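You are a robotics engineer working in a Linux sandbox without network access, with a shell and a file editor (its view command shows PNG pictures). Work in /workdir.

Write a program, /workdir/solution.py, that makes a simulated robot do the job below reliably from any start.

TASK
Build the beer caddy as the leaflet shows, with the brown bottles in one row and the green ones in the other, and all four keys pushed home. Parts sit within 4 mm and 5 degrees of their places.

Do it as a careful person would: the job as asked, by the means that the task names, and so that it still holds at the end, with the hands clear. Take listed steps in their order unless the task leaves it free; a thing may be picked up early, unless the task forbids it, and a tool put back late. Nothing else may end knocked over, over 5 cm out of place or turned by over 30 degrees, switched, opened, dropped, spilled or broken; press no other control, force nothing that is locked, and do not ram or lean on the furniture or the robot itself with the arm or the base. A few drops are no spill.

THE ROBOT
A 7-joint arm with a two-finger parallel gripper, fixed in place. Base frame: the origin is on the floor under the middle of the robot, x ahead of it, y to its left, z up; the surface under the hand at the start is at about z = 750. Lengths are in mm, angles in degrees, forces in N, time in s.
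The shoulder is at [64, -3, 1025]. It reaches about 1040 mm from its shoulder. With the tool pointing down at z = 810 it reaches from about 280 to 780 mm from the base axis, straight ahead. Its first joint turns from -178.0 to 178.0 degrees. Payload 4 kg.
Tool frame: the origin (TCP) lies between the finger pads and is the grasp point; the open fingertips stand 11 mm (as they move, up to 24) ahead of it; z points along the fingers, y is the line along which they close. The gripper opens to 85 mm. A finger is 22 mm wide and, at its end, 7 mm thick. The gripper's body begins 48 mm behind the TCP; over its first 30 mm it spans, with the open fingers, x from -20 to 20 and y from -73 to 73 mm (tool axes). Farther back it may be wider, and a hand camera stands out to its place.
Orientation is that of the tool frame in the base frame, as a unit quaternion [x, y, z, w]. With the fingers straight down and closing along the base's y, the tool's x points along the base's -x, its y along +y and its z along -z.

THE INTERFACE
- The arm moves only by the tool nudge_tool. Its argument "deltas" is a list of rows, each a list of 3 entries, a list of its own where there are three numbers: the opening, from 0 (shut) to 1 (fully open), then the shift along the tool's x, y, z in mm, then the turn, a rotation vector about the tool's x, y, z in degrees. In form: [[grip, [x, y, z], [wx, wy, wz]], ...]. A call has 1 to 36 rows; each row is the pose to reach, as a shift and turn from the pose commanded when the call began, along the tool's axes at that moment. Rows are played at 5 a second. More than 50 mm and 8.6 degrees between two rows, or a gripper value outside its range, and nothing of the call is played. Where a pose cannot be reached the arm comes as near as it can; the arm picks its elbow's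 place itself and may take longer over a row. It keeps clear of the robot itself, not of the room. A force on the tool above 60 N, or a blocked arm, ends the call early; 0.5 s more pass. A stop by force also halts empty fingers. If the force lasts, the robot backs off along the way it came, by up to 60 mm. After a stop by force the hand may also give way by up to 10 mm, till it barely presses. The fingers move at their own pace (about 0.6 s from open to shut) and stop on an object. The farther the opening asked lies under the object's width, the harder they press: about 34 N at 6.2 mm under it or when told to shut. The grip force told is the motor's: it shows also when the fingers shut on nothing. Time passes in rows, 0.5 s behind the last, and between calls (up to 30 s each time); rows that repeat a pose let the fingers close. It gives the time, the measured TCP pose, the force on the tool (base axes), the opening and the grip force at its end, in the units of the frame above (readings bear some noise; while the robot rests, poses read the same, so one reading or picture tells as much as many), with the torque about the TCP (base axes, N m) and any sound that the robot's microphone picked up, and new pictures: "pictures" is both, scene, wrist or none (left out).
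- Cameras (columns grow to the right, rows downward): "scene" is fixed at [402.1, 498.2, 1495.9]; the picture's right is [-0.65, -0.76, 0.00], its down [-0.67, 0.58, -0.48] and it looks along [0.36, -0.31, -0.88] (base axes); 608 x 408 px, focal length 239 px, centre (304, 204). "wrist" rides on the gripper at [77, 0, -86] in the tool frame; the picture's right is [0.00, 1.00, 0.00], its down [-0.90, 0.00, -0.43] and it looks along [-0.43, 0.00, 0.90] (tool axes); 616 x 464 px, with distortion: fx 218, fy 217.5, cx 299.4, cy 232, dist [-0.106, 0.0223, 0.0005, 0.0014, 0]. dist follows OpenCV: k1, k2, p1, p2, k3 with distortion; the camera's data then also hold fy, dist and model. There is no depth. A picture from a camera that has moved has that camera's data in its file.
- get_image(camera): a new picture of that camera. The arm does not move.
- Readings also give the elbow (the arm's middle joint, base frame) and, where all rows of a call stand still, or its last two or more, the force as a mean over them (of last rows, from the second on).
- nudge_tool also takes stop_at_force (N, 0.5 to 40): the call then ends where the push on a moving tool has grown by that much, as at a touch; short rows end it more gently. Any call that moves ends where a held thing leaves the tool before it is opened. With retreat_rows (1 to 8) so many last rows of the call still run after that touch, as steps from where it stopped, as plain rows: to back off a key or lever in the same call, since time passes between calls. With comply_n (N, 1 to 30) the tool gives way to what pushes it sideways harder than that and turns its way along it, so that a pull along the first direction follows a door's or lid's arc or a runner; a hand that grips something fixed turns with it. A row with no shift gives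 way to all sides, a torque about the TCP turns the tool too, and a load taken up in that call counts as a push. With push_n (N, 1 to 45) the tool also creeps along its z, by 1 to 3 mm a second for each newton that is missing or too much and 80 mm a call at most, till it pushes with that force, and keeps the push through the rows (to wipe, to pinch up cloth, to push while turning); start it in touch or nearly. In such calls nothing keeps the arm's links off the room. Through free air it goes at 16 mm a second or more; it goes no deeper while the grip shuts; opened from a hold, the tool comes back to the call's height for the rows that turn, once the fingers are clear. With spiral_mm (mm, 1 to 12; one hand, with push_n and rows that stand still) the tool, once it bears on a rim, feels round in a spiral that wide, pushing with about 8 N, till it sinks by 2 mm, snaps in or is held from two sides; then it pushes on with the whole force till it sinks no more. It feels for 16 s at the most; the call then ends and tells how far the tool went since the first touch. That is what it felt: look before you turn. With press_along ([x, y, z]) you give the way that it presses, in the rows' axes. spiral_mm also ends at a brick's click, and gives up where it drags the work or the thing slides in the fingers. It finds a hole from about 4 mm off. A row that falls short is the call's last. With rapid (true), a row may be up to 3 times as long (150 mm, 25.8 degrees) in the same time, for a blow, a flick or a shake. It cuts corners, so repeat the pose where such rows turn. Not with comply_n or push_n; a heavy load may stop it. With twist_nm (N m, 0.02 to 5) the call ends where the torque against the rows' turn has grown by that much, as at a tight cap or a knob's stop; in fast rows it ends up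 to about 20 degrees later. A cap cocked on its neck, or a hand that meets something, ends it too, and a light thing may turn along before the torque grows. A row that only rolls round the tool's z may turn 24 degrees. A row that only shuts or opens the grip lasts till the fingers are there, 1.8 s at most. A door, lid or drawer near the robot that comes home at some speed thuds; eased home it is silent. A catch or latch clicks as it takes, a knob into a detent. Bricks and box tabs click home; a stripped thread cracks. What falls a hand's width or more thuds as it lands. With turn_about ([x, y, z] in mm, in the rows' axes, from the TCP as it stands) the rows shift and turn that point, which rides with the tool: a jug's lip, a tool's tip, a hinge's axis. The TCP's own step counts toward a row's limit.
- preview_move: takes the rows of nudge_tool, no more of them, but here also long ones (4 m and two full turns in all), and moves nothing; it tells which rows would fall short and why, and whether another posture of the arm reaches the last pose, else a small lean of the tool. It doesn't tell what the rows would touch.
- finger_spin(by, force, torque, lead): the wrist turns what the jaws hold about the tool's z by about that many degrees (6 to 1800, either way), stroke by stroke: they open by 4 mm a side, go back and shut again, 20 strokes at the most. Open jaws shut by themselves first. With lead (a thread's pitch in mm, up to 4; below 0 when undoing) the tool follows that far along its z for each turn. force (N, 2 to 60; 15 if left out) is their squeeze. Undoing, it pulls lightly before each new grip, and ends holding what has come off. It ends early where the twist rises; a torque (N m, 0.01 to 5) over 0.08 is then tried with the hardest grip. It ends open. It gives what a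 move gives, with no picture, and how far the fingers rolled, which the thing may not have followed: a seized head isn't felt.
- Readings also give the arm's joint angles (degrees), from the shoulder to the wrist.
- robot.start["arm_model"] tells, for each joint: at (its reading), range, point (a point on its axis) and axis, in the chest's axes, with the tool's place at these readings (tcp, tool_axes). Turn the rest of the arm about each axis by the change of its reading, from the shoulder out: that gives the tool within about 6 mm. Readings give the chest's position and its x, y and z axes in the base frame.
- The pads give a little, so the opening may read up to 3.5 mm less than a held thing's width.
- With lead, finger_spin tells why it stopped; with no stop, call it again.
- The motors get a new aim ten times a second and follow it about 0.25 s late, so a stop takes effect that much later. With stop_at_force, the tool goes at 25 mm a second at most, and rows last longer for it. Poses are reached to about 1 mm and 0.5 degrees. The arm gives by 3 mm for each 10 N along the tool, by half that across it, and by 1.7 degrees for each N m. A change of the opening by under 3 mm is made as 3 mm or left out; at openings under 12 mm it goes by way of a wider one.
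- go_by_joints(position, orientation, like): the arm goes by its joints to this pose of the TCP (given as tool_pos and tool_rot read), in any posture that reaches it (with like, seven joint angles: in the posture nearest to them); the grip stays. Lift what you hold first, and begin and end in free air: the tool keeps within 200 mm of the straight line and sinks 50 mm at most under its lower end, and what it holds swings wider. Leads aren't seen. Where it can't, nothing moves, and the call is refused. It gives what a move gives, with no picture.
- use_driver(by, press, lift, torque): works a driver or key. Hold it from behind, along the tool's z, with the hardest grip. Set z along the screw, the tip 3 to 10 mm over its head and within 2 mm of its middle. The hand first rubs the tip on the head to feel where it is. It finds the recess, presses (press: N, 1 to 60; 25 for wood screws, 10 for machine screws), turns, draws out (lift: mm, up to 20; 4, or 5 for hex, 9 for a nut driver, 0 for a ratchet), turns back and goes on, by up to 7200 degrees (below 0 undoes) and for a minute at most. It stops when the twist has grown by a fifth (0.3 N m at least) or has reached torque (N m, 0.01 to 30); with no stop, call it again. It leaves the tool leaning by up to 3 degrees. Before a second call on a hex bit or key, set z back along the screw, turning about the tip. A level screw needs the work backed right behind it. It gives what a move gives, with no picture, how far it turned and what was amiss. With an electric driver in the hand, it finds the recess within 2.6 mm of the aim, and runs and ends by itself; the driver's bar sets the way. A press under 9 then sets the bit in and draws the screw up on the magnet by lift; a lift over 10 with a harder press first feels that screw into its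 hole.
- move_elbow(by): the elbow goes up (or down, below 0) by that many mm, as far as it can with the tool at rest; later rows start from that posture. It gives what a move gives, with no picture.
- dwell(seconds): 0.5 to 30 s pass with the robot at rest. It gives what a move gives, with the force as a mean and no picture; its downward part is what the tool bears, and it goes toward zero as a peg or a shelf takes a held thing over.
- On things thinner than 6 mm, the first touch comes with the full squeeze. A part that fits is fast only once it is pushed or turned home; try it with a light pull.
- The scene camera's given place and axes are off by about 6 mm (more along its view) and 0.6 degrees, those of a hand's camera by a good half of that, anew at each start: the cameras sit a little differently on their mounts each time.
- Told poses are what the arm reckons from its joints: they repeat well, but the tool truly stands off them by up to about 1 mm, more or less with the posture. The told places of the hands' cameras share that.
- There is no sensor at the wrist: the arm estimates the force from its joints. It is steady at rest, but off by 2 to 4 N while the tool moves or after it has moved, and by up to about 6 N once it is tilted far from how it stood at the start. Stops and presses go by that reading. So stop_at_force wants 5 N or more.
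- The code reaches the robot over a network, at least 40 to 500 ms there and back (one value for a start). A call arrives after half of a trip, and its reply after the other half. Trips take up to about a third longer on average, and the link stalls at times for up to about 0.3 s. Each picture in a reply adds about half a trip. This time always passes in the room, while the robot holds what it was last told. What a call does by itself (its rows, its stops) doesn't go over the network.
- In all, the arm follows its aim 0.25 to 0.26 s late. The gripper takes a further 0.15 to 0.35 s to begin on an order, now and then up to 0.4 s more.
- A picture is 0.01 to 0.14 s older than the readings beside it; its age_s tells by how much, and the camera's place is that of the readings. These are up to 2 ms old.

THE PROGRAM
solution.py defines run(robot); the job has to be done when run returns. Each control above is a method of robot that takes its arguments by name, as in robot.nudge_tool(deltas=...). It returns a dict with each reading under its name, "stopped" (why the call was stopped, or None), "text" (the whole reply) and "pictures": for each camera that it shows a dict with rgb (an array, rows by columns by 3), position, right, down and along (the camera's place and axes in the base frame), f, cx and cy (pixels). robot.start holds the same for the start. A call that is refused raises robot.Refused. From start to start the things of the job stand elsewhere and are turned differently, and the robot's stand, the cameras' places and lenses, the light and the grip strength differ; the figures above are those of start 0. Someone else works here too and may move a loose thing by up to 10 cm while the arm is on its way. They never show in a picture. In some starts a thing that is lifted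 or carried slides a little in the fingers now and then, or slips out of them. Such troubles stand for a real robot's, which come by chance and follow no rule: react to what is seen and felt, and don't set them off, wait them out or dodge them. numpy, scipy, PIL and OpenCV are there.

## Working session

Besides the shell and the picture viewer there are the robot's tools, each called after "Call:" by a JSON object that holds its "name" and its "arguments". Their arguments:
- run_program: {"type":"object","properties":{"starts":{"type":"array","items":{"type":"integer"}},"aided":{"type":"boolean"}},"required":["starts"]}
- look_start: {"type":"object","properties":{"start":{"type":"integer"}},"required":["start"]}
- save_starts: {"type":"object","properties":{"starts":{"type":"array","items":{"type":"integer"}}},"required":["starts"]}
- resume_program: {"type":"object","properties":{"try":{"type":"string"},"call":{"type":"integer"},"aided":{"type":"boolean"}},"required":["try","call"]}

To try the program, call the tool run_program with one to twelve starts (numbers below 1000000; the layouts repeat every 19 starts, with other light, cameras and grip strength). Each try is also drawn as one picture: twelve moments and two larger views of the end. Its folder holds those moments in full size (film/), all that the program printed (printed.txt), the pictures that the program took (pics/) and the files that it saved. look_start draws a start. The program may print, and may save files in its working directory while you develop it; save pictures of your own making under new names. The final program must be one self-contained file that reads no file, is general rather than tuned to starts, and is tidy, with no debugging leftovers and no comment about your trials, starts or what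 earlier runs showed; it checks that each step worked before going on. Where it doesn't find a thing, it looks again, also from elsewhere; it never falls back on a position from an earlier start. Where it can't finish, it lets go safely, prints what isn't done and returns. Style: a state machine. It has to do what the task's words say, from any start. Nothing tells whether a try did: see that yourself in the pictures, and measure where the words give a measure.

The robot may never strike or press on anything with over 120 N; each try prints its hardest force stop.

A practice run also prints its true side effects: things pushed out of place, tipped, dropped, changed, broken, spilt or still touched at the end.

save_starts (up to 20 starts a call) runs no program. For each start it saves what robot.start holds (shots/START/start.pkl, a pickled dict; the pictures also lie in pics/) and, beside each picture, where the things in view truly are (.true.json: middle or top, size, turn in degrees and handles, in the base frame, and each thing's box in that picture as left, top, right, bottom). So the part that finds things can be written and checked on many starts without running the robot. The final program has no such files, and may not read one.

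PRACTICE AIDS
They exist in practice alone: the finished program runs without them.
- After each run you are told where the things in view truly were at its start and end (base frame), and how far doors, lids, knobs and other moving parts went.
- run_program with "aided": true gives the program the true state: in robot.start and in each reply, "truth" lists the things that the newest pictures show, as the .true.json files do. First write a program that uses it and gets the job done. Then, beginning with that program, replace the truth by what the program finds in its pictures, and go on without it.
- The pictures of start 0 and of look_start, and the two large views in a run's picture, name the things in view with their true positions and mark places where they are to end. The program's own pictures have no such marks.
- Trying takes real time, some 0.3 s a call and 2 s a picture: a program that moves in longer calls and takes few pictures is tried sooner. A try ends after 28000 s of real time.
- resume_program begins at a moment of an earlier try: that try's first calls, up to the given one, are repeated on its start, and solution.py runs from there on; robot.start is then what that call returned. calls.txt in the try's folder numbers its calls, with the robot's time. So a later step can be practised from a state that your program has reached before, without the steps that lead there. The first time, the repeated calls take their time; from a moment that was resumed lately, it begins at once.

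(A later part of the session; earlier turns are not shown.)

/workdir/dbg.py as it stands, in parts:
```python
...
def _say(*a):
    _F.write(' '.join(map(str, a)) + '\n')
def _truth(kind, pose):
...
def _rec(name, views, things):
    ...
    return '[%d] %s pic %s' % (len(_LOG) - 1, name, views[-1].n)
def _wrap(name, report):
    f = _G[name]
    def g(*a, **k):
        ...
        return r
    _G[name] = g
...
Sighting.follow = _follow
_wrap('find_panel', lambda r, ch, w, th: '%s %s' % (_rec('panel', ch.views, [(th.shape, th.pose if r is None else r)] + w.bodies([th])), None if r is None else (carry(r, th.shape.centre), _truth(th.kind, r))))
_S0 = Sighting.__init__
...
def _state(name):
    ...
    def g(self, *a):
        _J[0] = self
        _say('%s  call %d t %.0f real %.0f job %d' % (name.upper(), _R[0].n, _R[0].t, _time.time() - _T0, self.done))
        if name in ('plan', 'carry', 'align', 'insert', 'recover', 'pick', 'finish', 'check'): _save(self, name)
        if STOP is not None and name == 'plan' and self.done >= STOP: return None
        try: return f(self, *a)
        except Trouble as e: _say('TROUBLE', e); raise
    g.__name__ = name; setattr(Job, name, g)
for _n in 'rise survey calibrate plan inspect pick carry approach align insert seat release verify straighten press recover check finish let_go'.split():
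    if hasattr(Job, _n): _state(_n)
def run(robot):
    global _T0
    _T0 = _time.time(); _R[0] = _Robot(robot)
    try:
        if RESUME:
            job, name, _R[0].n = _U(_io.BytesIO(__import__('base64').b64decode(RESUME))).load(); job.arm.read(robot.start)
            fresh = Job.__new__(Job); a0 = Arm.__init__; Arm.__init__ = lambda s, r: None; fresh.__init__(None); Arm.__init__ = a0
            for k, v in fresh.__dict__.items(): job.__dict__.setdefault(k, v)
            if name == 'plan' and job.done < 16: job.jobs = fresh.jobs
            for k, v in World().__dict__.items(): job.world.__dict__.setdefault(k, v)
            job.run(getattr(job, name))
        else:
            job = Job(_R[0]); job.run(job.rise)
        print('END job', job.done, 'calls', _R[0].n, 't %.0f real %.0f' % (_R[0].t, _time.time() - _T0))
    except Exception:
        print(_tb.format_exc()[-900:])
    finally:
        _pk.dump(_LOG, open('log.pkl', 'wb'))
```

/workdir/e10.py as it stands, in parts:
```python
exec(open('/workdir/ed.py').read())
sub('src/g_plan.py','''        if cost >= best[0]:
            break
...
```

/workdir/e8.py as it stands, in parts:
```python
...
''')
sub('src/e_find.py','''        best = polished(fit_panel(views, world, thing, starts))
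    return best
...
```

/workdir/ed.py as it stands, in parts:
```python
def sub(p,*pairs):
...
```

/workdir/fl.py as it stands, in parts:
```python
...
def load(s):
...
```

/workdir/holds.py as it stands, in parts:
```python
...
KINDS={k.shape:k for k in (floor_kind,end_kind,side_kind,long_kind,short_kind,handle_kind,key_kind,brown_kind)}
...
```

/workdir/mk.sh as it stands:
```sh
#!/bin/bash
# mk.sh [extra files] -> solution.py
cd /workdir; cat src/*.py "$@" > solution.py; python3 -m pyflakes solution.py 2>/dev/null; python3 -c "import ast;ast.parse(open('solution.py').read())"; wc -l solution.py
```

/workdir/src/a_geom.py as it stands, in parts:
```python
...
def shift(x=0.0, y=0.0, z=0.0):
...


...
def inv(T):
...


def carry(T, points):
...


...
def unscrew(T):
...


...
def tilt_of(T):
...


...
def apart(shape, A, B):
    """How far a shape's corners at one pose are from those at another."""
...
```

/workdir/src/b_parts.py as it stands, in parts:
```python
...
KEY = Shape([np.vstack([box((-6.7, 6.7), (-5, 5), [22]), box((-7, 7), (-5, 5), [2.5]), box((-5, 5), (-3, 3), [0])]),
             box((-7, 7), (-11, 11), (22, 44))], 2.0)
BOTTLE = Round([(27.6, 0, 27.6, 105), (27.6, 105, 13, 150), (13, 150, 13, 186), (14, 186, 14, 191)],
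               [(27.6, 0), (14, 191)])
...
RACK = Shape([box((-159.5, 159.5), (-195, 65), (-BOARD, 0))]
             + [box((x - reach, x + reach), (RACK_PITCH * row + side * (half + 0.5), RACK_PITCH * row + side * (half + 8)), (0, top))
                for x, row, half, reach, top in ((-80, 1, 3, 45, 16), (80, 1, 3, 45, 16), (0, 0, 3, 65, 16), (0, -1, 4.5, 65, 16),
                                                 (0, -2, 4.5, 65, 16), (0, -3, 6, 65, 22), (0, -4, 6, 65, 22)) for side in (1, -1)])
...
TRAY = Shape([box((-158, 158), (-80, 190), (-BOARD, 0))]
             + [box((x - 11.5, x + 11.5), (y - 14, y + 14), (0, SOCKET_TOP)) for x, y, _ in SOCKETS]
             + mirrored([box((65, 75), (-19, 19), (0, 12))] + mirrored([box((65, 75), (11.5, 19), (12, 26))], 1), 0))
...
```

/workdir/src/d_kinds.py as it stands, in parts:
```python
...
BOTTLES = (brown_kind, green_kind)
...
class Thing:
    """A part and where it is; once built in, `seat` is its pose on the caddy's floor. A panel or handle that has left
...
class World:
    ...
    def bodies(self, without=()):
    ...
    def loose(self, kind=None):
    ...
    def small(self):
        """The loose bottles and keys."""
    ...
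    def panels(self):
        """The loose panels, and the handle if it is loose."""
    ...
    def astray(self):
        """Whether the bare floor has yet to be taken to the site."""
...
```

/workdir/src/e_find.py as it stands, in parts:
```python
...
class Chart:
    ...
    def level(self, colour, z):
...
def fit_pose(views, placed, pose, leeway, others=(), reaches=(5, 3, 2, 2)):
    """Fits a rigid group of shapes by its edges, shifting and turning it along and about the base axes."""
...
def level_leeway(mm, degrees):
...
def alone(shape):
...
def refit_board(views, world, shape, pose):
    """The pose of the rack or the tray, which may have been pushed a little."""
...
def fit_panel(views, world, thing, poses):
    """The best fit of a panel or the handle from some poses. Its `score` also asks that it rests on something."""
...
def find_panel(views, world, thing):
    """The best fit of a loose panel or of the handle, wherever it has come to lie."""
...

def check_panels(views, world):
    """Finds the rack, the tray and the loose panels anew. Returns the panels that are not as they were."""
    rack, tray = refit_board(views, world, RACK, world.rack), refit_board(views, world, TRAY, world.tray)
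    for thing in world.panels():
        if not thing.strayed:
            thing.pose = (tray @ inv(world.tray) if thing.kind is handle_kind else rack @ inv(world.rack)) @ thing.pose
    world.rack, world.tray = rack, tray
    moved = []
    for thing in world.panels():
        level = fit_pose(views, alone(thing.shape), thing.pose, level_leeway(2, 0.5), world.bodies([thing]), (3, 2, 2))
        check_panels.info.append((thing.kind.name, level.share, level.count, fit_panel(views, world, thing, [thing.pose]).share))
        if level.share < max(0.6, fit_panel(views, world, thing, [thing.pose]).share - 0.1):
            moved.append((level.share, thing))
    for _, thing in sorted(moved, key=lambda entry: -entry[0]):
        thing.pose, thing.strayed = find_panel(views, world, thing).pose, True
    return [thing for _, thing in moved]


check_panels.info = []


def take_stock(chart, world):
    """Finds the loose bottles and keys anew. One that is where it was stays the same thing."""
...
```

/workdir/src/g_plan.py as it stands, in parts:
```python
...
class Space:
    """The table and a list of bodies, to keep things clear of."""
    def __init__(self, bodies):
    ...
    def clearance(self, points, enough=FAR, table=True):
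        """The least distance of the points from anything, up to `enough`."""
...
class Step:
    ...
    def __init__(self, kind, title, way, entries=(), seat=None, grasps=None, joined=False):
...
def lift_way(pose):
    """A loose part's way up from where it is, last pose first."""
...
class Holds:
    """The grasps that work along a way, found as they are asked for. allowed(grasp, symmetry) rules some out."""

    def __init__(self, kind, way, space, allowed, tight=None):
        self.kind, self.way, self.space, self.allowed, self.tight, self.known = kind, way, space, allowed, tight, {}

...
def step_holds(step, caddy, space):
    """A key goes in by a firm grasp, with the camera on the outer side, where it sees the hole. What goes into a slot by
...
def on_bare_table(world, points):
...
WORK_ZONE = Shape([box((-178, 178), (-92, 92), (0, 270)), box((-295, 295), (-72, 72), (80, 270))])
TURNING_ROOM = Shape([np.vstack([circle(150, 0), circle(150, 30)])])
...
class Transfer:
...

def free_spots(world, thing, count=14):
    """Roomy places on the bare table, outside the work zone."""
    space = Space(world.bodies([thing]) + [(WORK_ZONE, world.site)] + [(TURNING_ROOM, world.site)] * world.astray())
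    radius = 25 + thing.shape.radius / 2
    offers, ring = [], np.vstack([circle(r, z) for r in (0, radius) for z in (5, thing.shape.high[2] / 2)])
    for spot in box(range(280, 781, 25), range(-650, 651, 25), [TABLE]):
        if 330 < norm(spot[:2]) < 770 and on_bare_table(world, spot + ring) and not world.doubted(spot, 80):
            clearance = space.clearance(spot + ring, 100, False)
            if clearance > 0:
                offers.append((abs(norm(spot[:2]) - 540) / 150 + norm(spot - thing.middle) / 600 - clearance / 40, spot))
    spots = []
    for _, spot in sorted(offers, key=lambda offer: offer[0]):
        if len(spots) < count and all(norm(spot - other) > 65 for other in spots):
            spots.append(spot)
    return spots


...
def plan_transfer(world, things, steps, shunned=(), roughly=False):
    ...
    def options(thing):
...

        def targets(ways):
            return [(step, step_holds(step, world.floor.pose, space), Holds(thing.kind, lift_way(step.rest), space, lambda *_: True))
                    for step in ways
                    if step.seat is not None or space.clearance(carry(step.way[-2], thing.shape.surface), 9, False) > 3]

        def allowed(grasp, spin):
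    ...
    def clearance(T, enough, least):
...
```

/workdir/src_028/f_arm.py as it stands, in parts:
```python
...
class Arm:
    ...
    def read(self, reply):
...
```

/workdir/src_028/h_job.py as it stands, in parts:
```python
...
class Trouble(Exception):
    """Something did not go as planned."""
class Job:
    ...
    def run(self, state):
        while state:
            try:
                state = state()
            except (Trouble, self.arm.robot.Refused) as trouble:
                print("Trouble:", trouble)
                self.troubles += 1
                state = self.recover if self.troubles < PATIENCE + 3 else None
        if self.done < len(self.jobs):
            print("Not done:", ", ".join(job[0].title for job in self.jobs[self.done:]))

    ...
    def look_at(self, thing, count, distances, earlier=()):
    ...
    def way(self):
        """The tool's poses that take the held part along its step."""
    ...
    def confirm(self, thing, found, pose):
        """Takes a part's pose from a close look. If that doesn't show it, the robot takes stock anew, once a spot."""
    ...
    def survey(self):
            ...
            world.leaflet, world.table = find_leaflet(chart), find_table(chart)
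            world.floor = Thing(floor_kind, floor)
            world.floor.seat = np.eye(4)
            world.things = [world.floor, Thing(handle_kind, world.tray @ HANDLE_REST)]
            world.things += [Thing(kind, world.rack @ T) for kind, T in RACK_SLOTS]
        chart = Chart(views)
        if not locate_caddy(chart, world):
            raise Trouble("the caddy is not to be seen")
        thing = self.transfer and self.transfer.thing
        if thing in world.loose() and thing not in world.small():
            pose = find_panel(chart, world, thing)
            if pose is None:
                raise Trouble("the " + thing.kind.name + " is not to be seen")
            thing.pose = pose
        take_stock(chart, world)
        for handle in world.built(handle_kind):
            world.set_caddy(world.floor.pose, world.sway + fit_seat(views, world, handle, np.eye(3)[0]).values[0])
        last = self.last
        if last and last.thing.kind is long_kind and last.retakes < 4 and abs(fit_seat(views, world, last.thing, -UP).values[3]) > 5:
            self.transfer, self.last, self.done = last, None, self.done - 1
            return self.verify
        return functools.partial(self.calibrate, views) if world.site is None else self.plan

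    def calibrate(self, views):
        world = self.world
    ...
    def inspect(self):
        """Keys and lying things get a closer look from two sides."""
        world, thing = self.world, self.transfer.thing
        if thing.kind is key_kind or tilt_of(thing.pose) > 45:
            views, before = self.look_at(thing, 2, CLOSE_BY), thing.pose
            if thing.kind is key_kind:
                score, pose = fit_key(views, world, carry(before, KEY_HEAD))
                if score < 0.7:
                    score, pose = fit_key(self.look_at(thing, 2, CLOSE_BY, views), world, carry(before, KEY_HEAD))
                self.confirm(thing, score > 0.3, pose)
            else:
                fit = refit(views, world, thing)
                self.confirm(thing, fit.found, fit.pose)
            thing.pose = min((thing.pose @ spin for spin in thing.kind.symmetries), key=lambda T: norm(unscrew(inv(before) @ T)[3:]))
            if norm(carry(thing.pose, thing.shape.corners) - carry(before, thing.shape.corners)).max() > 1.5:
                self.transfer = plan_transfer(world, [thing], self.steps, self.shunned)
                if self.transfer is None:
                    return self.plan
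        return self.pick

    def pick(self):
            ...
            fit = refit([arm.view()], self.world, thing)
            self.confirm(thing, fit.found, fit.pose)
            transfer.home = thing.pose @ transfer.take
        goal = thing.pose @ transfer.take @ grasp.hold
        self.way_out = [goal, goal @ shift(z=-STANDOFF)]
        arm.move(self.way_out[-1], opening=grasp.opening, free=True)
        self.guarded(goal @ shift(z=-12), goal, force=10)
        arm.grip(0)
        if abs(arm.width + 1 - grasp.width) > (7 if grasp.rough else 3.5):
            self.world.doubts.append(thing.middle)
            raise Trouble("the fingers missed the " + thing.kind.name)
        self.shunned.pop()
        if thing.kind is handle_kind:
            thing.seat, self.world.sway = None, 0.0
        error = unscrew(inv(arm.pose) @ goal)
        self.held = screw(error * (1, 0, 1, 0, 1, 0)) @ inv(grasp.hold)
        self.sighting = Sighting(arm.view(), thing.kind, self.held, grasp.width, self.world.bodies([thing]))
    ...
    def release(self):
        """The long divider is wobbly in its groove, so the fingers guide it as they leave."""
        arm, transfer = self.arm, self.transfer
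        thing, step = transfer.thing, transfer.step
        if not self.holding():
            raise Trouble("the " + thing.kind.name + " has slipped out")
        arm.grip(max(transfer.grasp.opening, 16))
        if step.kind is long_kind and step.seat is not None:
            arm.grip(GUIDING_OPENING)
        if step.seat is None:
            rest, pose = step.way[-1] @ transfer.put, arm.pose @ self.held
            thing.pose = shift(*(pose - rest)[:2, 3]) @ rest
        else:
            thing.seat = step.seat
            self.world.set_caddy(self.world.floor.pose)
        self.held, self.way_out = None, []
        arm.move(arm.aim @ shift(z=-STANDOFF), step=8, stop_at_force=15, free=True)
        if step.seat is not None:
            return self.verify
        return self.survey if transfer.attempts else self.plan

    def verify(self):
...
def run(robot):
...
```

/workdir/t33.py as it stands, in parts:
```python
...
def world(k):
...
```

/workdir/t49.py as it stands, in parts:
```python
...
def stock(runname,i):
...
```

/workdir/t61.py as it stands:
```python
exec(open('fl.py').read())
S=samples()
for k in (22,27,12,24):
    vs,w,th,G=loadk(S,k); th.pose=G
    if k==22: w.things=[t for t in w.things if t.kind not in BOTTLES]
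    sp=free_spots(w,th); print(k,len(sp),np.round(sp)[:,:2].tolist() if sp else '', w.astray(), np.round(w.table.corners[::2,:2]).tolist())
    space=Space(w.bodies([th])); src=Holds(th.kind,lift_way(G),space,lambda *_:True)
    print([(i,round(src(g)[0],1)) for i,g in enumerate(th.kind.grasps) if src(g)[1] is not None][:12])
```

View /workdir/start0/pics/000_scene.png

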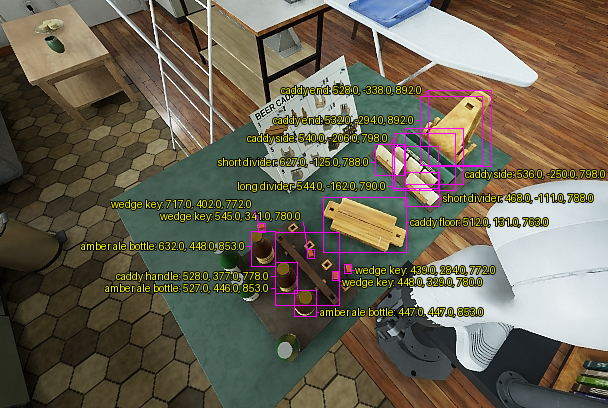

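```bash
cd /workdir && export OMP_NUM_THREADS=1 OPENBLAS_NUM_THREADS=1 && ./mk.sh && python3 t61.py; cat holds.py ed.py; sed -n 1,60p dev.py
```

```text
2550 solution.py
22 0  False [[1048.0, 597.0], [271.0, 597.0], [274.0, -381.0], [280.0, -690.0], [811.0, -687.0], [1006.0, -465.0], [1048.0, 141.0]]
[(13, np.float64(1.8)), (15, np.float64(2.0)), (17, np.float64(2.0)), (19, np.float64(1.6)), (21, np.float64(1.6))]
27 0  False [[1048.0, 642.0], [325.0, 645.0], [325.0, -606.0], [502.0, -645.0], [667.0, -642.0], [1042.0, -597.0], [1048.0, -432.0]]
[(102, np.float64(3.3)), (103, np.float64(3.4)), (104, np.float64(3.4)), (357, np.float64(4.0)), (358, np.float64(4.0)), (359, np.float64(4.0)), (363, np.float64(4.5)), (364, np.float64(4.4)), (365, np.float64(4.4)), (367, np.float64(4.9)), (368, np.float64(4.8)), (372, np.float64(3.3))]
12 2 [[655.0, -50.0], [655.0, -125.0]] False [[1048.0, 546.0], [322.0, 543.0], [322.0, -234.0], [328.0, -738.0], [805.0, -732.0], [988.0, -474.0], [1048.0, 135.0]]
[(19, np.float64(3.6)), (21, np.float64(1.8))]
24 3 [[730.0, 0.0], [480.0, -525.0], [555.0, -525.0]] False [[1048.0, 645.0], [373.0, 645.0], [373.0, -324.0], [379.0, -642.0], [763.0, -639.0], [898.0, -564.0], [994.0, -495.0], [1048.0, -450.0]]
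[(149, np.float64(3.4)), (152, np.float64(3.6)), (164, np.float64(3.4)), (167, np.float64(3.6)), (179, np.float64(3.4)), (182, np.float64(3.6)), (194, np.float64(3.4)), (197, np.float64(3.6)), (209, np.float64(3.4)), (212, np.float64(3.6)), (224, np.float64(3.4)), (227, np.float64(3.6))]
import sys; _a=sys.argv; sys.argv=['x','017.1']; exec(open('show.py').read().split("if __name__")[0]); sys.argv=_a
import re,time
KINDS={k.shape:k for k in (floor_kind,end_kind,side_kind,long_kind,short_kind,handle_kind,key_kind,brown_kind)}
def records(pattern,name='hold'):
    for run in sorted(glob.glob('/workdir/runs/'+pattern)):
        if not os.path.exists(run+'/log.pkl'): continue
        L=pickle.load(open(run+'/log.pkl','rb')); txt=open(run+'/detail.txt').read()
        for i,r in enumerate(L):
            if r['name']!=name or 'told' not in r: continue
            m=re.search(r'\[%d\] %s pic.*?T-est \[(.*?)\] yaw \S+ tilt (\d+)/(\S+)'%(i,name),txt)
            if not m: continue
            th=[(globals()[n],T) for n,T in r['things']]
            x=re.search(r'\[%d\] hold pic \d+ xzp \[(.*?)\]'%i,txt); r['xzp']=np.array(x.group(1).split(),float) if x else None
            yield '%s.%s[%d]'%(run.split('/')[-1][:3],run.split('start')[-1],i),r['things'][0][0],r,run,th,np.array(m.group(1).split(),float),float(m.group(2))
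def sub(p,*pairs):
    p='/workdir/'+p; s=open(p).read()
    for a,b in zip(pairs[::2],pairs[1::2]):
        assert s.count(a)==1,(p,a,s.count(a)); s=s.replace(a,b)
    open(p,'w').write(s)
def between(p,a,b,new):
    p='/workdir/'+p; s=open(p).read(); assert s.count(a)==1,(a,s.count(a)); i=s.index(a); j=s.index(b,i+1) if b else len(s)
    open(p,'w').write(s[:i]+new+s[j:])
import glob,json,pickle,os,sys
exec(''.join(open(f).read() for f in sorted(glob.glob('/workdir/src/*.py'))))
NOMINAL=shift(77,0,-86); NOMINAL[:3,:3]=np.array([[0,1,0],[-0.9027,0,-0.4303],[-0.4303,0,0.9027]]).T
def loadview(path,mount,opening=85.):
    d=json.load(open(path+'.json')); d['rgb']=cv2.imread(path+'.png')[...,::-1]
    if not isinstance(mount,Camera): c=Camera(); c.mount=mount; mount=c
    v=View(d,mount,None,opening); v.tool=v.told@inv(NOMINAL)
    return v
def overlay(v,things,s=3,crop=None,others=(),pad=25):
    im=cv2.resize(v.rgb[...,::-1].astype('u1'),None,fx=s,fy=s,interpolation=cv2.INTER_CUBIC); al=[]
    for sh,T in things:
        P=carry(T,sh.edges(carry(inv(T),v.eye))[0]); ok=v.sees(P,list(things)+list(others))
        for u in v.pixels(P[ok]):
            c=((u+.5)*s-.5); al.append(c); cv2.circle(im,(int(c[0]*16),int(c[1]*16)),12,(255,0,255),-1,cv2.LINE_AA,4)
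    if crop is None and al:
        al=np.array(al); l,t=np.maximum(al.min(0)-pad*s,0).astype(int); r,b=(al.max(0)+pad*s).astype(int); return im[t:b,l:r]
    if crop is None: return im
    l,t,r,b=[int(c*s) for c in crop]; return im[t:b,l:r]
def tile(ims,cols,out='v/a.png'):
    rows=[]
    for j in range(0,len(ims),cols):
        H=max(i.shape[0] for i in ims[j:j+cols]); rows.append(np.hstack([cv2.copyMakeBorder(i,0,H-i.shape[0],0,4,0) for i in ims[j:j+cols]]))
    W=max(r.shape[1] for r in rows); cv2.imwrite(out,np.vstack([cv2.copyMakeBorder(r,0,4,0,W-r.shape[1],0) for r in rows]))
def rectv(v,T,xr,yr,s=4,grid=10,lab=20,axes=(0,1),gamma=1):
    xs=np.arange(xr[0],xr[1],1/s); ys=np.arange(yr[1],yr[0],-1/s); X,Y=np.meshgrid(xs,ys)
    P=T[:3,3]+X[...,None]*T[:3,axes[0]]+Y[...,None]*T[:3,axes[1]]; u=v.pixels(P).astype('f4')
    im=cv2.remap(v.rgb[...,::-1].astype('u1'),u[...,0],u[...,1],cv2.INTER_CUBIC); im=(255*(im/255.)**gamma).astype('u1')
    if grid:
        ov=im.copy()
        for g in range(int(np.ceil(xr[0]/grid))*grid,int(xr[1])+1,grid): a=int(round((g-xr[0])*s)); cv2.line(ov,(a,0),(a,len(ys)),(255,255,0),1)
        for g in range(int(np.ceil(yr[0]/grid))*grid,int(yr[1])+1,grid): a=int(round((yr[1]-g)*s)); cv2.line(ov,(0,a),(len(xs),a),(255,255,0),1)
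        im=cv2.addWeighted(im,.7,ov,.3,0)
        for g in range(int(np.ceil(xr[0]/lab))*lab,int(xr[1])+1,lab): cv2.putText(im,str(g),(int((g-xr[0])*s)+1,12),0,.42,(255,0,255),1)
        for g in range(int(np.ceil(yr[0]/lab))*lab,int(yr[1])+1,lab): cv2.putText(im,str(g),(1,int((yr[1]-g)*s)-1),0,.42,(255,0,255),1)
    return im
def edge_report(views,shape,T,others=(),reach=2.5,minn=6):
    """per straight edge: least-squares 3D offset of the picture edges"""
    groups={}
    for v in views:
        pts,ways=shape.edges(carry(inv(T),v.eye)); P=carry(T,pts); ok=v.sees(P,[(shape,T)]+list(others))
        if not ok.any(): continue
        tgt,ac,con=find_edges(v,P[ok],ways[ok]@T[:3,:3].T,reach)
        at=v.pixels(P[ok]); r=np.sum((tgt-at)*ac,1)
        J=np.array([np.sum((v.pixels(P[ok]+.1*T[:3,k])-at)*ac,1)/.1 for k in range(3)]).T
        for p,w,ri,j,c in zip(pts[ok],ways[ok],r,J,con):
            if c<8: continue
            w=w*np.sign(w[np.argmax(np.abs(w))]); key=tuple(np.round(np.r_[w,p-w*(p@w)],1)+0.); groups.setdefault(key,[]).append(np.r_[j,ri])
    for k,g in sorted(groups.items()):
        g=np.array(g)
        if len(g)<minn: continue
        w=np.ones(len(g))
        for _ in range(6):
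            A=(g[:,:3].T*w)@g[:,:3]+np.eye(3)*.05; d=np.linalg.solve(A,g[:,:3].T@(w*g[:,3])); e=g[:,3]-g[:,:3]@d; w=1/(1+(e/.4)**2)
        sd=np.sqrt(np.diag(np.linalg.inv(A)))*.4
        print('dir',*[float(x) for x in k[:3]],'at',*[float(x) for x in k[3:]],'n',len(g),'off',' '.join('%5.2f'%x if s<.5 else '    -' for x,s in zip(d,sd)),'med %.2f'%np.median(np.abs(e)))
np.set_printoptions(precision=2,suppress=True,linewidth=160)
def survey_paths(k): return [f[:-4] for f in sorted(glob.glob(f'/workdir/sv/{k}/*_wrist.png'))][1:]
def truth(k):
    out={}
    for f in glob.glob(f'/workdir/shots/{k}/pics/*.true.json'):
```

```bash
cd /workdir && export OMP_NUM_THREADS=1 OPENBLAS_NUM_THREADS=1 && cat > /tmp/e.py <<'EOF'
exec(open('/workdir/ed.py').read())
sub('src/g_plan.py','''def free_spots(world, thing, count=14):
    """Roomy places on the bare table, outside the work zone."""
    space = Space(world.bodies([thing]) + [(WORK_ZONE, world.site)] + [(TURNING_ROOM, world.site)] * world.astray())
    radius = 25 + thing.shape.radius / 2
''','''def free_spots(world, thing):
    """Roomy places on the bare table. Keys and bottles may stay there for long, so they keep out of the work zone."""
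    zones = [(WORK_ZONE, world.site)] + [(TURNING_ROOM, world.site)] * world.astray()
    count, radius, zones = (14, 25 + thing.shape.radius / 2, zones) if thing in world.small() else (7, 35, [])
    space = Space(world.bodies([thing]) + zones)
''','''        def targets(ways):
            return [(step, step_holds(step, world.floor.pose, space), Holds(thing.kind, lift_way(step.rest), space, lambda *_: True))
                    for step in ways
                    if step.seat is not None or space.clearance(carry(step.way[-2], thing.shape.surface), 9, False) > 3]
''','''        def fits(step):
            points = carry(step.way[-2], thing.shape.surface)
            return step.seat is not None or space.clearance(points, 9, False) > 3 and (step.entries or on_bare_table(world, points))

        def targets(ways):
            return [(step, step_holds(step, world.floor.pose, space), Holds(thing.kind, lift_way(step.rest), space))
                    for step in ways if fits(step)]
''','def __init__(self, kind, way, space, allowed, tight=None):','def __init__(self, kind, way, space, allowed=lambda grasp, spin: True, tight=None):')
EOF
python3 /tmp/e.py; (python3 t59.py 0 1 4 5 6 7 8 9 10 11 12 > /tmp/a.txt 2>&1 &  python3 t59.py 13 14 15 16 19 20 21 22 23 24 25 26 27 > /tmp/b.txt 2>&1; wait); cat /tmp/a.txt /tmp/b.txt
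```

```text
0 side [-0.   0.2  1. ] g98 w9 c1.5 lean 13>0 put[0 0 1] | g0 w9 c0.0 lean 0>0 SEAT 1s
1 side [-0.  1. -0.] g610 w80 c7.0 lean 59>30 put[1 0 0] | g0 w9 c0.0 lean 90>0 SEAT 4s
4 handl [-0.   0.5 -0.8] g2 w22 c2.4 lean 34>11 SEAT 0s
5 short [-0.2 -1.   0.2] g464 w60 c4.5 lean 17>0 set[0 1 0] | g488 w60 c5.8 lean 59>30 put[1 0 0] | g0 w6 c0.0 lean 89>2 SEAT 22s
6 short [ 0.  -0.9  0.4] g35 w6 c3.0 lean 65>22 put[0 0 1] | g0 w6 c0.0 lean 0>2 SEAT 1s
7 long  [ 0. -1. -0.] NONE 2s
8 short [ 0.  -1.  -0.2] NONE 1s
9 short [ 0.2 -1.  -0.2] g434 w60 c4.5 lean 14>0 set[0 1 0] | g212 w60 c5.5 lean 46>43 put[1 0 0] | g1 w6 c1.0 lean 78>12 SEAT 17s
10 handl [-0.  -0.5  0.9] g12 w22 c1.0 lean 29>0 set[0 0 1] | g7 w22 c5.0 lean 24>24 SEAT 1s
11 side [-0.  -0.9 -0.3] g176 w80 c9.9 lean 61>30 put[1 0 0] | g1 w9 c1.0 lean 78>11 SEAT 1s
12 handl [ 0. -1.  0.] g17 w16 c1.8 lean 1>45 set[0 1 1] | g7 w22 c5.0 lean 24>24 SEAT 1s
13 long  [-0.1  1.   0. ] g567 w65 c4.8 lean 10>17 set[0 1 0] | g279 w65 c5.1 lean 46>43 put[1 0 0] | g16 w6 c1.8 lean 77>12 SEAT 21s
14 short [ 0. -0.  1.] g0 w6 c0.0 lean 0>2 SEAT 0s
15 short [ 0.  1. -0.] g524 w60 c5.0 lean 1>0 set[0 1 0] | g212 w60 c5.5 lean 46>43 put[1 0 0] | g9 w6 c2.9 lean 77>12 SEAT 21s
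16 side [0.  0.3 1. ] g98 w9 c1.5 lean 15>0 put[0 0 1] | g0 w9 c0.0 lean 0>0 SEAT 1s
19 handl [ 0.  -0.3  1. ] g6 w22 c0.0 lean 26>24 SEAT 0s
20 side [ 0. -0.  1.] g38 w9 c1.5 lean 0>0 put[0 0 1] | g0 w9 c0.0 lean 0>0 SEAT 1s
21 side [0.  0.8 0.6] g11 w9 c5.1 lean 53>24 SEAT 1s
22 handl [-0.1 -0.7 -0.7] g13 w16 c1.0 lean 48>45 set[0 1 1] | g7 w22 c5.0 lean 24>24 SEAT 1s
23 side [0.  0.9 0.4] g34 w9 c1.5 lean 66>22 put[0 0 1] | g0 w9 c0.0 lean 0>0 SEAT 1s
24 side [-0.  1. -0.] g223 w80 c4.2 lean 0>0 set[0 1 0] | g202 w80 c5.7 lean 46>43 put[1 0 0] | g0 w9 c0.0 lean 90>0 SEAT 10s
25 handl [0.  0.5 0.9] g2 w22 c2.4 lean 29>11 SEAT 0s
26 long  [-0.   0.3  1. ] g0 w6 c0.0 lean 15>0 put[0 0 1] | g7 w6 c0.8 lean 0>0 SEAT 0s
27 side [0. 1. 0.] NONE 15s
```

```bash
cd /workdir && export OMP_NUM_THREADS=1 OPENBLAS_NUM_THREADS=1 && cat > /tmp/e.py <<'EOF'
exec(open('/workdir/ed.py').read())
sub('src/h_job.py','''        thing = self.transfer and self.transfer.thing
        if thing in world.loose() and thing not in world.small():
            pose = find_panel(chart, world, thing)
            if pose is None:
                raise Trouble("the " + thing.kind.name + " is not to be seen")
            thing.pose = pose
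        take_stock(chart, world)
''','''        strays = [] if world.site is None else check_panels(views, world)
        take_stock(chart, world)
''','''        return functools.partial(self.calibrate, views) if world.site is None else self.plan

''','''        return functools.partial(self.calibrate, views) if world.site is None else functools.partial(self.examine, strays, views)

    def examine(self, strays, overview=()):
        """Panels that have strayed get a closer look from several sides."""
        for thing in strays:
            fit = find_panel([*overview, *self.look_at(thing, 3, (280, 330, 400))], self.world, thing)
            thing.pose = fit.pose
            self.confirm(thing, fit.share > 0.6, fit.pose)
        return self.plan

''','''        """Keys and lying things get a closer look from two sides."""''','''        """Keys and lying bottles get a closer look from two sides."""''',
'''        if thing.kind is key_kind or tilt_of(thing.pose) > 45:
            views, before''','''        if thing.kind is key_kind or thing.kind in BOTTLES and tilt_of(thing.pose) > 45:
            views, before''',
'''        if abs(arm.width + 1 - grasp.width) > (7 if grasp.rough else 3.5):''','''        if arm.width < 2 or abs(arm.width + 1 - grasp.width) > (7 if grasp.rough else 3.5):''',
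'''            rest, pose = step.way[-1] @ transfer.put, arm.pose @ self.held
            thing.pose = shift(*(pose - rest)[:2, 3]) @ rest
''','''            aside = (arm.pose @ self.held - step.way[-1] @ transfer.put)[:2, 3]
            thing.pose, thing.strayed = shift(*aside) @ step.rest @ transfer.put, thing in self.world.panels()
''','''        return self.survey if transfer.attempts else self.plan
''','''        return self.survey if transfer.attempts else functools.partial(self.examine, [thing] * thing.strayed)
''','''            except (Trouble, self.arm.robot.Refused) as trouble:''','''            except (Trouble, self.arm.robot.Refused, ArithmeticError, ValueError, IndexError, cv2.error) as trouble:''')
sub('src/e_find.py','''        check_panels.info.append((thing.kind.name, level.share, level.count, fit_panel(views, world, thing, [thing.pose]).share))
''','','''check_panels.info = []


''','')
sub('dbg.py','''_wrap('find_panel', lambda r, ch, w, th: '%s %s' % (_rec('panel', ch.views, [(th.shape, th.pose if r is None else r)] + w.bodies([th])), None if r is None else (carry(r, th.shape.centre), _truth(th.kind, r))))''',
'''_wrap('find_panel', lambda f, vs, w, th: '%s %s at %s z %s sh %.2f n %d score %.2f %s' % (_rec('panel', vs, [(th.shape, f.pose)] + w.bodies([th])), th.kind.name, carry(f.pose, th.shape.centre), np.round(f.pose[2, :3] * 100), f.share, f.count, f.score, _truth(th.kind, f.pose)))
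_wrap('check_panels', lambda r, vs, w: 'check_panels %s' % [t.kind.name for t in r])''',
"'rise survey calibrate plan","'rise survey examine calibrate plan",
"        except Trouble as e: _say('TROUBLE', e); raise\n","        except Trouble as e: _say('TROUBLE', e); raise\n        except Exception: _say('TROUBLE', _tb.format_exc()); print(_tb.format_exc()[-600:]); raise\n",
"            job.run(getattr(job, name))","""            for t in job.world.things: t.__dict__.setdefault('strayed', False)
            for st in [s for j in job.jobs for s in j] + ([job.transfer.step] if job.transfer else []): st.__dict__.setdefault('rest', st.way[-1])
            job.run(getattr(job, name))""")
EOF
python3 /tmp/e.py; ./mk.sh; cat t49.py; sed -n 1,40p src/a_geom.py; grep -n "UNEXPECTED\|TROUBLE\|SURVEY\|RECOVER" runs/027_start33/detail.txt | head -20; ls runs/027_start33/st | tr '\n' ' '
```

```text
2553 solution.py
# debug find_bottles on a logged stock record: t49.py RUN idx kind
exec(open('holds.py').read())
def stock(runname,i):
    run='/workdir/runs/'+runname.replace('.','_start'); r=pickle.load(open(run+'/log.pkl','rb'))[i]
    vs=[logview(r,j,run) for j in range(len(r['views']))]
    for v in vs: v.camera=vs[0].camera
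    th=[(globals()[n],T) for n,T in r['things']]; w=World(); g=lambda s:next((T for sh,T in th if sh is s),None)
    w.rack,w.tray,w.leaflet=g(RACK),g(TRAY),g(LEAFLET)
    w.things=[Thing(KINDS[s],T) for s,T in th if s in KINDS and s not in (KEY,BOTTLE)]; w.floor=w.things[0]; w.floor.seat=np.eye(4)
    w.table=find_table(Chart(vs))
    return vs,w,th
if __name__=='__main__' and 't49' in sys.argv[0]:
    vs,w,th=stock(sys.argv[1],int(sys.argv[2])); ch=Chart(vs); kind=brown_kind; glass='amber'
    on_its_side = outline_pattern(glass, [(BOTTLE, lying(kind, (0, 0, 0), 0))], 0, TABLE + 30)
    for s, x, y, yaw in ch.peaks(on_its_side, np.arange(0, 360, 10), 5, 70):
        l,p=settle(vs, kind, lying(kind, (x, y, w.ground((x, y, 0)) + 27.6), yaw), (3, 3, 3, 3, 3, 3))
        fit=refit_bottle(vs,kind,p)
        print('%.2f'%s,x,y,yaw,'settled %.2f'%l,carry(p,BOTTLE.centre),'fit',carry(fit.pose,BOTTLE.centre),'like %.2f share %.2f n %d'%(likeness(vs,kind,fit.pose)[0],fit.share,fit.count))
    im=(ch.level('amber',TABLE+30)*255).astype('u1'); cv2.imwrite('v/a.png',cv2.resize(im,None,fx=2,fy=2))
import copy
import functools
import itertools

import cv2
import numpy as np
from scipy import ndimage
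from scipy.sparse import csgraph
from scipy.spatial import ConvexHull
from scipy.spatial.transform import Rotation

TABLE = 750.0
BOARD = 8.0
UP = np.array([0.0, 0.0, 1.0])


# ---------------------------------------------------------------- poses (4 x 4, mm, degrees)

def shift(x=0.0, y=0.0, z=0.0):
    T = np.eye(4)
    T[:3, 3] = x, y, z
    return T


def turn(x=0.0, y=0.0, z=0.0):
    T = np.eye(4)
    T[:3, :3] = cv2.Rodrigues(np.radians([x, y, z]))[0]
    return T


def inv(T):
    out = np.eye(4)
    out[:3, :3] = T[:3, :3].T
    out[:3, 3] = -T[:3, :3].T @ T[:3, 3]
    return out


def carry(T, points):
    return np.asarray(points, float) @ T[:3, :3].T + T[:3, 3]

3:SURVEY  call 2 t 2 real 4 job 0
202:TROUBLE the arm was stopped on its way
203:RECOVER  call 154 t 377 real 924 job 3
207:SURVEY  call 156 t 380 real 928 job 3
209:   UNEXPECTED wedge key [473.0, 199.0, 781.0] yaw -121.0 tilt 18 off 22
322:TROUBLE the arm was stopped on its way
323:RECOVER  call 244 t 598 real 1300 job 5
327:SURVEY  call 246 t 601 real 1305 job 5
329:   UNEXPECTED caddy side [557.0, -298.0, 778.0] yaw 5.0 tilt 90 off 41
338:TROUBLE the side is not to be seen
339:RECOVER  call 262 t 625 real 1355 job 5
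342:SURVEY  call 263 t 638 real 1367 job 5
352:TROUBLE the side is not to be seen
353:RECOVER  call 279 t 663 real 1425 job 5
356:SURVEY  call 280 t 676 real 1442 job 5
366:TROUBLE the side is not to be seen
367:RECOVER  call 296 t 699 real 1498 job 5
370:SURVEY  call 297 t 712 real 1511 job 5
380:TROUBLE the side is not to be seen
381:RECOVER  call 313 t 736 real 1558 job 5
109_plan.pkl 116_pick.pkl 125_carry.pkl 129_align.pkl 130_insert.pkl 139_plan.pkl 145_pick.pkl 153_carry.pkl 154_recover.pkl 172_plan.pkl 178_pick.pkl 188_carry.pkl 193_align.pkl 194_insert.pkl 203_pick.pkl 203_plan.pkl 212_carry.pkl 218_align.pkl 219_insert.pkl 234_pick.pkl 234_plan.pkl 243_carry.pkl 244_recover.pkl 262_recover.pkl 279_recover.pkl 28_pick.pkl 28_plan.pkl 296_recover.pkl 313_recover.pkl 330_recover.pkl 347_recover.pkl 364_recover.pkl 37_align.pkl 381_pick.pkl 381_plan.pkl 385_recover.pkl 38_insert.pkl 403_recover.pkl 420_recover.pkl 437_recover.pkl 438_finish.pkl 44_pick.pkl 44_plan.pkl 52_carry.pkl 58_align.pkl 59_insert.pkl 77_pick.pkl 77_plan.pkl 85_carry.pkl 90_align.pkl 91_insert.pkl 
```

```bash
cd /workdir && export OMP_NUM_THREADS=1 OPENBLAS_NUM_THREADS=1 && cat > t62.py <<'EOF'
# check_panels on logged surveys
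exec(open('t49.py').read().split("if __name__")[0])
runs=sorted(glob.glob('/workdir/runs/'+sys.argv[1]))[int(sys.argv[2])::int(sys.argv[3])]
for run in runs:
    name=run.split('/')[-1].replace('_start','.'); L=pickle.load(open(run+'/log.pkl','rb'))
    idx=[i for i,r in enumerate(L) if r['name']=='stock']
    for i in idx[:4]:
        vs,w,th=stock(name,i); w.things+=[Thing(KINDS[s],T) for s,T in th if s in (KEY,BOTTLE)]
        for t in w.things[1:]:
            if t.kind in (key_kind,brown_kind): continue
            if abs(carry(inv(w.floor.pose),t.middle)[:2]/(110,70)).max()<1: t.seat=inv(w.floor.pose)@t.pose
        t0=time.time(); r=refit_board(vs,w,RACK,w.rack); tr=refit_board(vs,w,TRAY,w.tray); out=[]
        for t in w.panels():
            P=(tr@inv(w.tray) if t.kind is handle_kind else r@inv(w.rack))@t.pose
            lv=fit_pose(vs,alone(t.shape),P,level_leeway(2,.5),w.bodies([t]),(3,2,2)); f=fit_panel(vs,w,t,[P])
            out.append('%s %.2f/%.2f:%d%s'%(t.kind.name[:2],lv.share,f.share,lv.count,'!' if lv.share<max(.6,f.share-.1) else ''))
        print(name,i,'rack',unscrew(inv(w.rack)@r)[[0,1,5]].round(1),'tray',unscrew(inv(w.tray)@tr)[[0,1,5]].round(1),' '.join(out),'%.0fs'%(time.time()-t0),flush=True)
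EOF
(python3 t62.py '027_*' 0 2 > /tmp/a.txt 2>&1 &  python3 t62.py '027_*' 1 2 > /tmp/b.txt 2>&1; wait); cat /tmp/a.txt /tmp/b.txt
```

```text
027.19 4 rack [-0.2 -0.2 -0. ] tray [-0.  -0.1  0. ] ha 0.84/0.85:1384 sh 0.76/0.76:574 sh 0.76/0.77:634 lo 0.68/0.73:844 si 0.53/0.74:753! si 0.65/0.71:761 en 0.75/0.76:1456 en 0.66/0.64:885 9s
027.19 42 rack [-0.8 -0.2  0.1] tray [-0.3 -0.6  0. ] ha 0.85/0.85:1282 sh 0.81/0.82:547 sh 0.75/0.74:600 lo 0.71/0.73:775 si 0.64/0.69:905 si 0.73/0.74:824 6s
027.19 84 rack [0.  0.1 0.1] tray [-0.  -0.2  0.1] ha 0.87/0.87:1312 sh 0.81/0.82:576 sh 0.75/0.75:602 lo 0.68/0.71:741 si 0.58/0.70:831! si 0.74/0.77:840 6s
027.19 113 rack [-0.3  0.2  0.1] tray [-0.2 -0.5  0.1] ha 0.84/0.85:1265 sh 0.85/0.86:614 sh 0.74/0.74:585 7s
027.30 4 rack [-0.3 -0.2 -0. ] tray [-0.1 -0.1  0. ] ha 0.76/0.80:1415 sh 0.76/0.76:531 sh 0.73/0.73:623 lo 0.70/0.71:781 si 0.89/0.89:1248 si 0.92/0.91:793 en 0.76/0.76:527 en 0.80/0.80:292 8s
027.33 4 rack [-0.1 -0.1  0. ] tray [-0.1 -0.   0.1] ha 0.81/0.83:1738 sh 0.80/0.79:672 sh 0.85/0.87:810 lo 0.70/0.70:835 si 0.82/0.84:1138 si 0.94/0.94:1149 en 0.82/0.82:1268 en 0.76/0.77:496 9s
027.33 47 rack [-0.4  0.1  0. ] tray [-0.3  0.1  0. ] ha 0.78/0.80:1416 sh 0.86/0.93:465 sh 0.78/0.84:616 lo 0.82/0.85:760 si 0.84/0.88:1061 si 0.82/0.94:866! 9s
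027.33 75 rack [-0.3 -0.3 -0.1] tray [-0. -0. -0.] ha 0.77/0.81:1538 sh 0.91/0.95:393 sh 0.79/0.79:606 lo 0.85/0.85:782 si 0.41/0.41:551! 8s
027.36 4 rack [-0.3 -0.3 -0.1] tray [-0.1  0.1 -0. ] ha 0.77/0.78:1475 sh 0.79/0.78:592 sh 0.74/0.71:600 lo 0.77/0.78:877 si 0.85/0.88:1169 si 0.93/0.93:892 en 0.76/0.77:546 en 0.74/0.76:257 9s
027.36 121 rack [-0.1  0.1  0. ] tray [ 0.1  0.3 -0.1] ha 0.75/0.73:1267 7s
027.36 179 rack [0.4 0.2 0. ] tray [0.2 0.5 0. ]  7s
027.36 196 rack [ 0.3 -0.2  0. ] tray [0.4 1.1 0. ]  5s
027.38 4 rack [ 0.3 -0.  -0. ] tray [ 0.  0. -0.] ha 0.86/0.86:1496 sh 0.78/0.78:641 sh 0.78/0.78:705 lo 0.73/0.72:947 si 0.75/0.78:1132 si 0.73/0.74:865 en 0.80/0.79:1526 en 0.77/0.78:1041 9s
027.40 5 rack [-0.3  0.1 -0.1] tray [ 0.   0.2 -0.1] ha 0.71/0.72:1402 sh 0.68/0.68:468 sh 0.62/0.62:549 lo 0.61/0.59:697 si 0.73/0.78:1058 si 0.83/0.89:984 en 0.72/0.73:584 en 0.66/0.64:222 9s
027.40 117 rack [-0.3  0.1 -0.1] tray [-0.4  0.   0.1] ha 0.69/0.72:1361 7s
027.40 120 rack [-0.2  0.4 -0.1] tray [-0.4  0.4  0.1] ha 0.72/0.74:1507 7s
027.40 123 rack [-0.   0.1 -0.1] tray [-0.5  0.3  0.1] ha 0.69/0.73:1163 6s
027.22 4 rack [-0.  -0.3  0.1] tray [-0.  0.  0.] ha 0.75/0.77:1583 sh 0.73/0.66:623 sh 0.73/0.73:677 lo 0.76/0.74:911 si 0.67/0.73:948 si 0.71/0.72:852 en 0.75/0.77:1273 en 0.65/0.66:650 9s
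027.31 4 rack [0.3 0.1 0. ] tray [ 0.1  0.  -0. ] ha 0.84/0.85:1660 sh 0.70/0.67:520 sh 0.69/0.69:637 lo 0.63/0.59:768 si 0.83/0.84:1225 si 0.78/0.77:911 en 0.81/0.82:830 en 0.81/0.82:429 6s
027.31 166 rack [-0.   0.7  0.1] tray [-0.1  0.   0.1]  5s
027.31 170 rack [0.3 0.8 0. ] tray [-0.1 -0.   0.1]  5s
027.31 174 rack [0.1 0.6 0.1] tray [-0.2 -0.3  0. ]  5s
027.35 4 rack [ 0.1 -0.3 -0. ] tray [ 0.1 -0.  -0.1] ha 0.74/0.74:1513 sh 0.77/0.80:676 sh 0.75/0.79:584 lo 0.73/0.74:844 si 0.87/0.89:1182 si 0.92/0.92:1044 en 0.75/0.73:933 en 0.69/0.70:419 7s
027.35 173 rack [ 0.1  0.4 -0. ] tray [ 0.   0.5 -0.1]  7s
027.37 4 rack [ 0.3 -0.1  0. ] tray [ 0.1  0.  -0. ] ha 0.86/0.88:1606 sh 0.79/0.79:664 sh 0.80/0.81:735 lo 0.75/0.75:968 si 0.79/0.84:1125 si 0.86/0.87:1029 en 0.82/0.82:1412 en 0.68/0.69:717 11s
027.39 4 rack [-0.2 -0.2 -0. ] tray [ 0.  0. -0.] ha 0.80/0.79:1527 sh 0.74/0.78:520 sh 0.74/0.76:716 lo 0.73/0.74:860 si 0.86/0.87:1275 si 0.92/0.94:1165 en 0.81/0.82:1274 en 0.73/0.75:768 10s
027.41 4 rack [-0.1 -0.3 -0. ] tray [-0.1 -0.   0. ] ha 0.83/0.85:1710 sh 0.71/0.71:594 sh 0.72/0.72:599 lo 0.78/0.78:921 si 0.83/0.81:1158 si 0.75/0.81:893 en 0.78/0.79:1266 en 0.78/0.80:665 10s
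```

```bash
cd /workdir && export OMP_NUM_THREADS=1 OPENBLAS_NUM_THREADS=1 && cat > /tmp/e.py <<'EOF'
exec(open('/workdir/ed.py').read())
sub('src/e_find.py','''def check_panels(views, world):
    """Finds the rack, the tray and the loose panels anew. Returns the panels that are not as they were."""''','''def check_panels(views, world, handled):
    """Finds the rack, the tray and the loose panels anew. Returns the panels that may not be as they were, which
    goes for the part that was `handled` last."""''','''        if level.share < max(0.6, fit_panel(views, world, thing, [thing.pose]).share - 0.1):
''','''        free = fit_panel(views, world, thing, [thing.pose])
        if thing is handled or level.share < 0.52 or free.share > level.share + 0.08 and apart(thing.shape, free.pose, thing.pose) > 7:
''')
sub('src/h_job.py','check_panels(views, world)','check_panels(views, world, self.transfer and self.transfer.thing)')
sub('dbg.py',"lambda r, vs, w: 'check_panels","lambda r, vs, w, *a: 'check_panels")
EOF
python3 /tmp/e.py; ./rs.sh 027.33 244_recover 7; ls runs/028_start50/st runs/028_start51/st | tr '\n' ' '; grep -n "def apart" -A6 src/a_geom.py
```

```text
2692 solution.py
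runs/028_start50/st: 114_pick.pkl 114_plan.pkl 123_carry.pkl 124_recover.pkl 142_recover.pkl 159_recover.pkl 176_recover.pkl 193_recover.pkl 210_recover.pkl 227_recover.pkl 244_recover.pkl 261_recover.pkl 278_recover.pkl 28_pick.pkl 28_plan.pkl 295_recover.pkl 312_recover.pkl 313_finish.pkl 38_align.pkl 39_insert.pkl 45_pick.pkl 45_plan.pkl 53_carry.pkl 58_align.pkl 59_insert.pkl 81_pick.pkl 81_plan.pkl 89_carry.pkl 95_align.pkl 96_insert.pkl  runs/028_start51/st: 110_pick.pkl 110_plan.pkl 119_carry.pkl 120_recover.pkl 138_recover.pkl 155_recover.pkl 172_recover.pkl 189_recover.pkl 206_recover.pkl 223_recover.pkl 240_recover.pkl 257_recover.pkl 275_recover.pkl 28_pick.pkl 28_plan.pkl 292_recover.pkl 309_recover.pkl 310_finish.pkl 38_align.pkl 39_insert.pkl 45_pick.pkl 45_plan.pkl 53_carry.pkl 59_align.pkl 60_insert.pkl 78_pick.pkl 78_plan.pkl 86_carry.pkl 91_align.pkl 92_insert.pkl 201:def apart(shape, A, B):
202-    """How far a shape's corners at one pose are from those at another."""
203-    return norm(carry(A, shape.corners)[:, None] - carry(B, shape.corners)).min(1).max()
204-
205-
206-class Round(Shape):
207-    """A stack of cut cones (r0, z0, r1, z1) round the z axis, with some rims (r, z) that show as edges."""
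```

Call:
{"name": "resume_program", "arguments": {"try": "027_start33", "call": 244, "aided": true}}

```text
start 33: the program ran to its end; ended at 1001 s after 155 calls; force stops 0; side effects: none; picture: runs/029_start33/film.png
truly, at the start (base frame, mm): caddy floor middle [548.0, 17.0, 763.0], turned 92.0 degrees; caddy end middle [566.0, -422.0, 892.0], turned -85.0 degrees; caddy side middle [559.0, -334.0, 798.0], turned 5.0 degrees; short divider middle [469.0, -209.0, 788.0], turned -85.0 degrees; caddy end middle [562.0, -378.0, 892.0], turned -85.0 degrees; caddy side middle [555.0, -290.0, 798.0], turned 5.0 degrees; short divider middle [628.0, -196.0, 788.0], turned -85.0 degrees; long divider middle [552.0, -247.0, 790.0], turned 5.0 degrees; caddy handle middle [530.0, 271.0, 778.0], turned 0.0 degrees; wedge key middle [400.0, 175.0, 762.0], turned 6.0 degrees; wedge key middle [451.0, 200.0, 780.0], turned -137.0 degrees; wedge key middle [532.0, 208.0, 780.0], turned -170.0 degrees; wedge key middle [717.0, 221.0, 757.0], turned -22.0 degrees; amber ale bottle middle [385.0, 355.0, 853.0], turned 81.0 degrees; amber ale bottle middle [530.0, 340.0, 853.0], turned -90.0 degrees; amber ale bottle middle [635.0, 340.0, 853.0], turned -90.0 degrees
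truly, at the end (base frame, mm): caddy floor middle [522.0, 2.0, 763.0], turned 90.0 degrees; caddy end middle [521.0, -101.0, 884.0], turned -91.0 degrees; caddy side middle [589.0, 1.0, 825.0], turned -90.0 degrees; short divider middle [469.0, -209.0, 788.0], turned -85.0 degrees; caddy end middle [522.0, 104.0, 884.0], turned -91.0 degrees; caddy side middle [454.0, 3.0, 825.0], turned 90.0 degrees; short divider middle [628.0, -196.0, 788.0], turned -85.0 degrees; long divider middle [521.0, 1.0, 803.0], turned 90.0 degrees; caddy handle middle [530.0, 271.0, 778.0], turned 0.0 degrees; wedge key middle [400.0, 175.0, 762.0], turned 6.0 degrees; wedge key middle [521.0, -114.0, 776.0], turned -91.0 degrees; wedge key middle [717.0, 221.0, 757.0], turned -22.0 degrees; amber ale bottle middle [385.0, 355.0, 853.0], turned 81.0 degrees; amber ale bottle middle [530.0, 340.0, 853.0], turned -90.0 degrees; amber ale bottle middle [635.0, 340.0, 853.0], turned -90.0 degrees; pale ale bottle middle [425.0, 427.0, 853.0], turned -90.0 degrees
Not done: short divider, short divider, brown bottle, brown bottle, brown bottle, green bottle, green bottle, green bottle, handle into one end, handle into the other end, handle key, handle key
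END job 7 calls 399 t 1001 real 593
```

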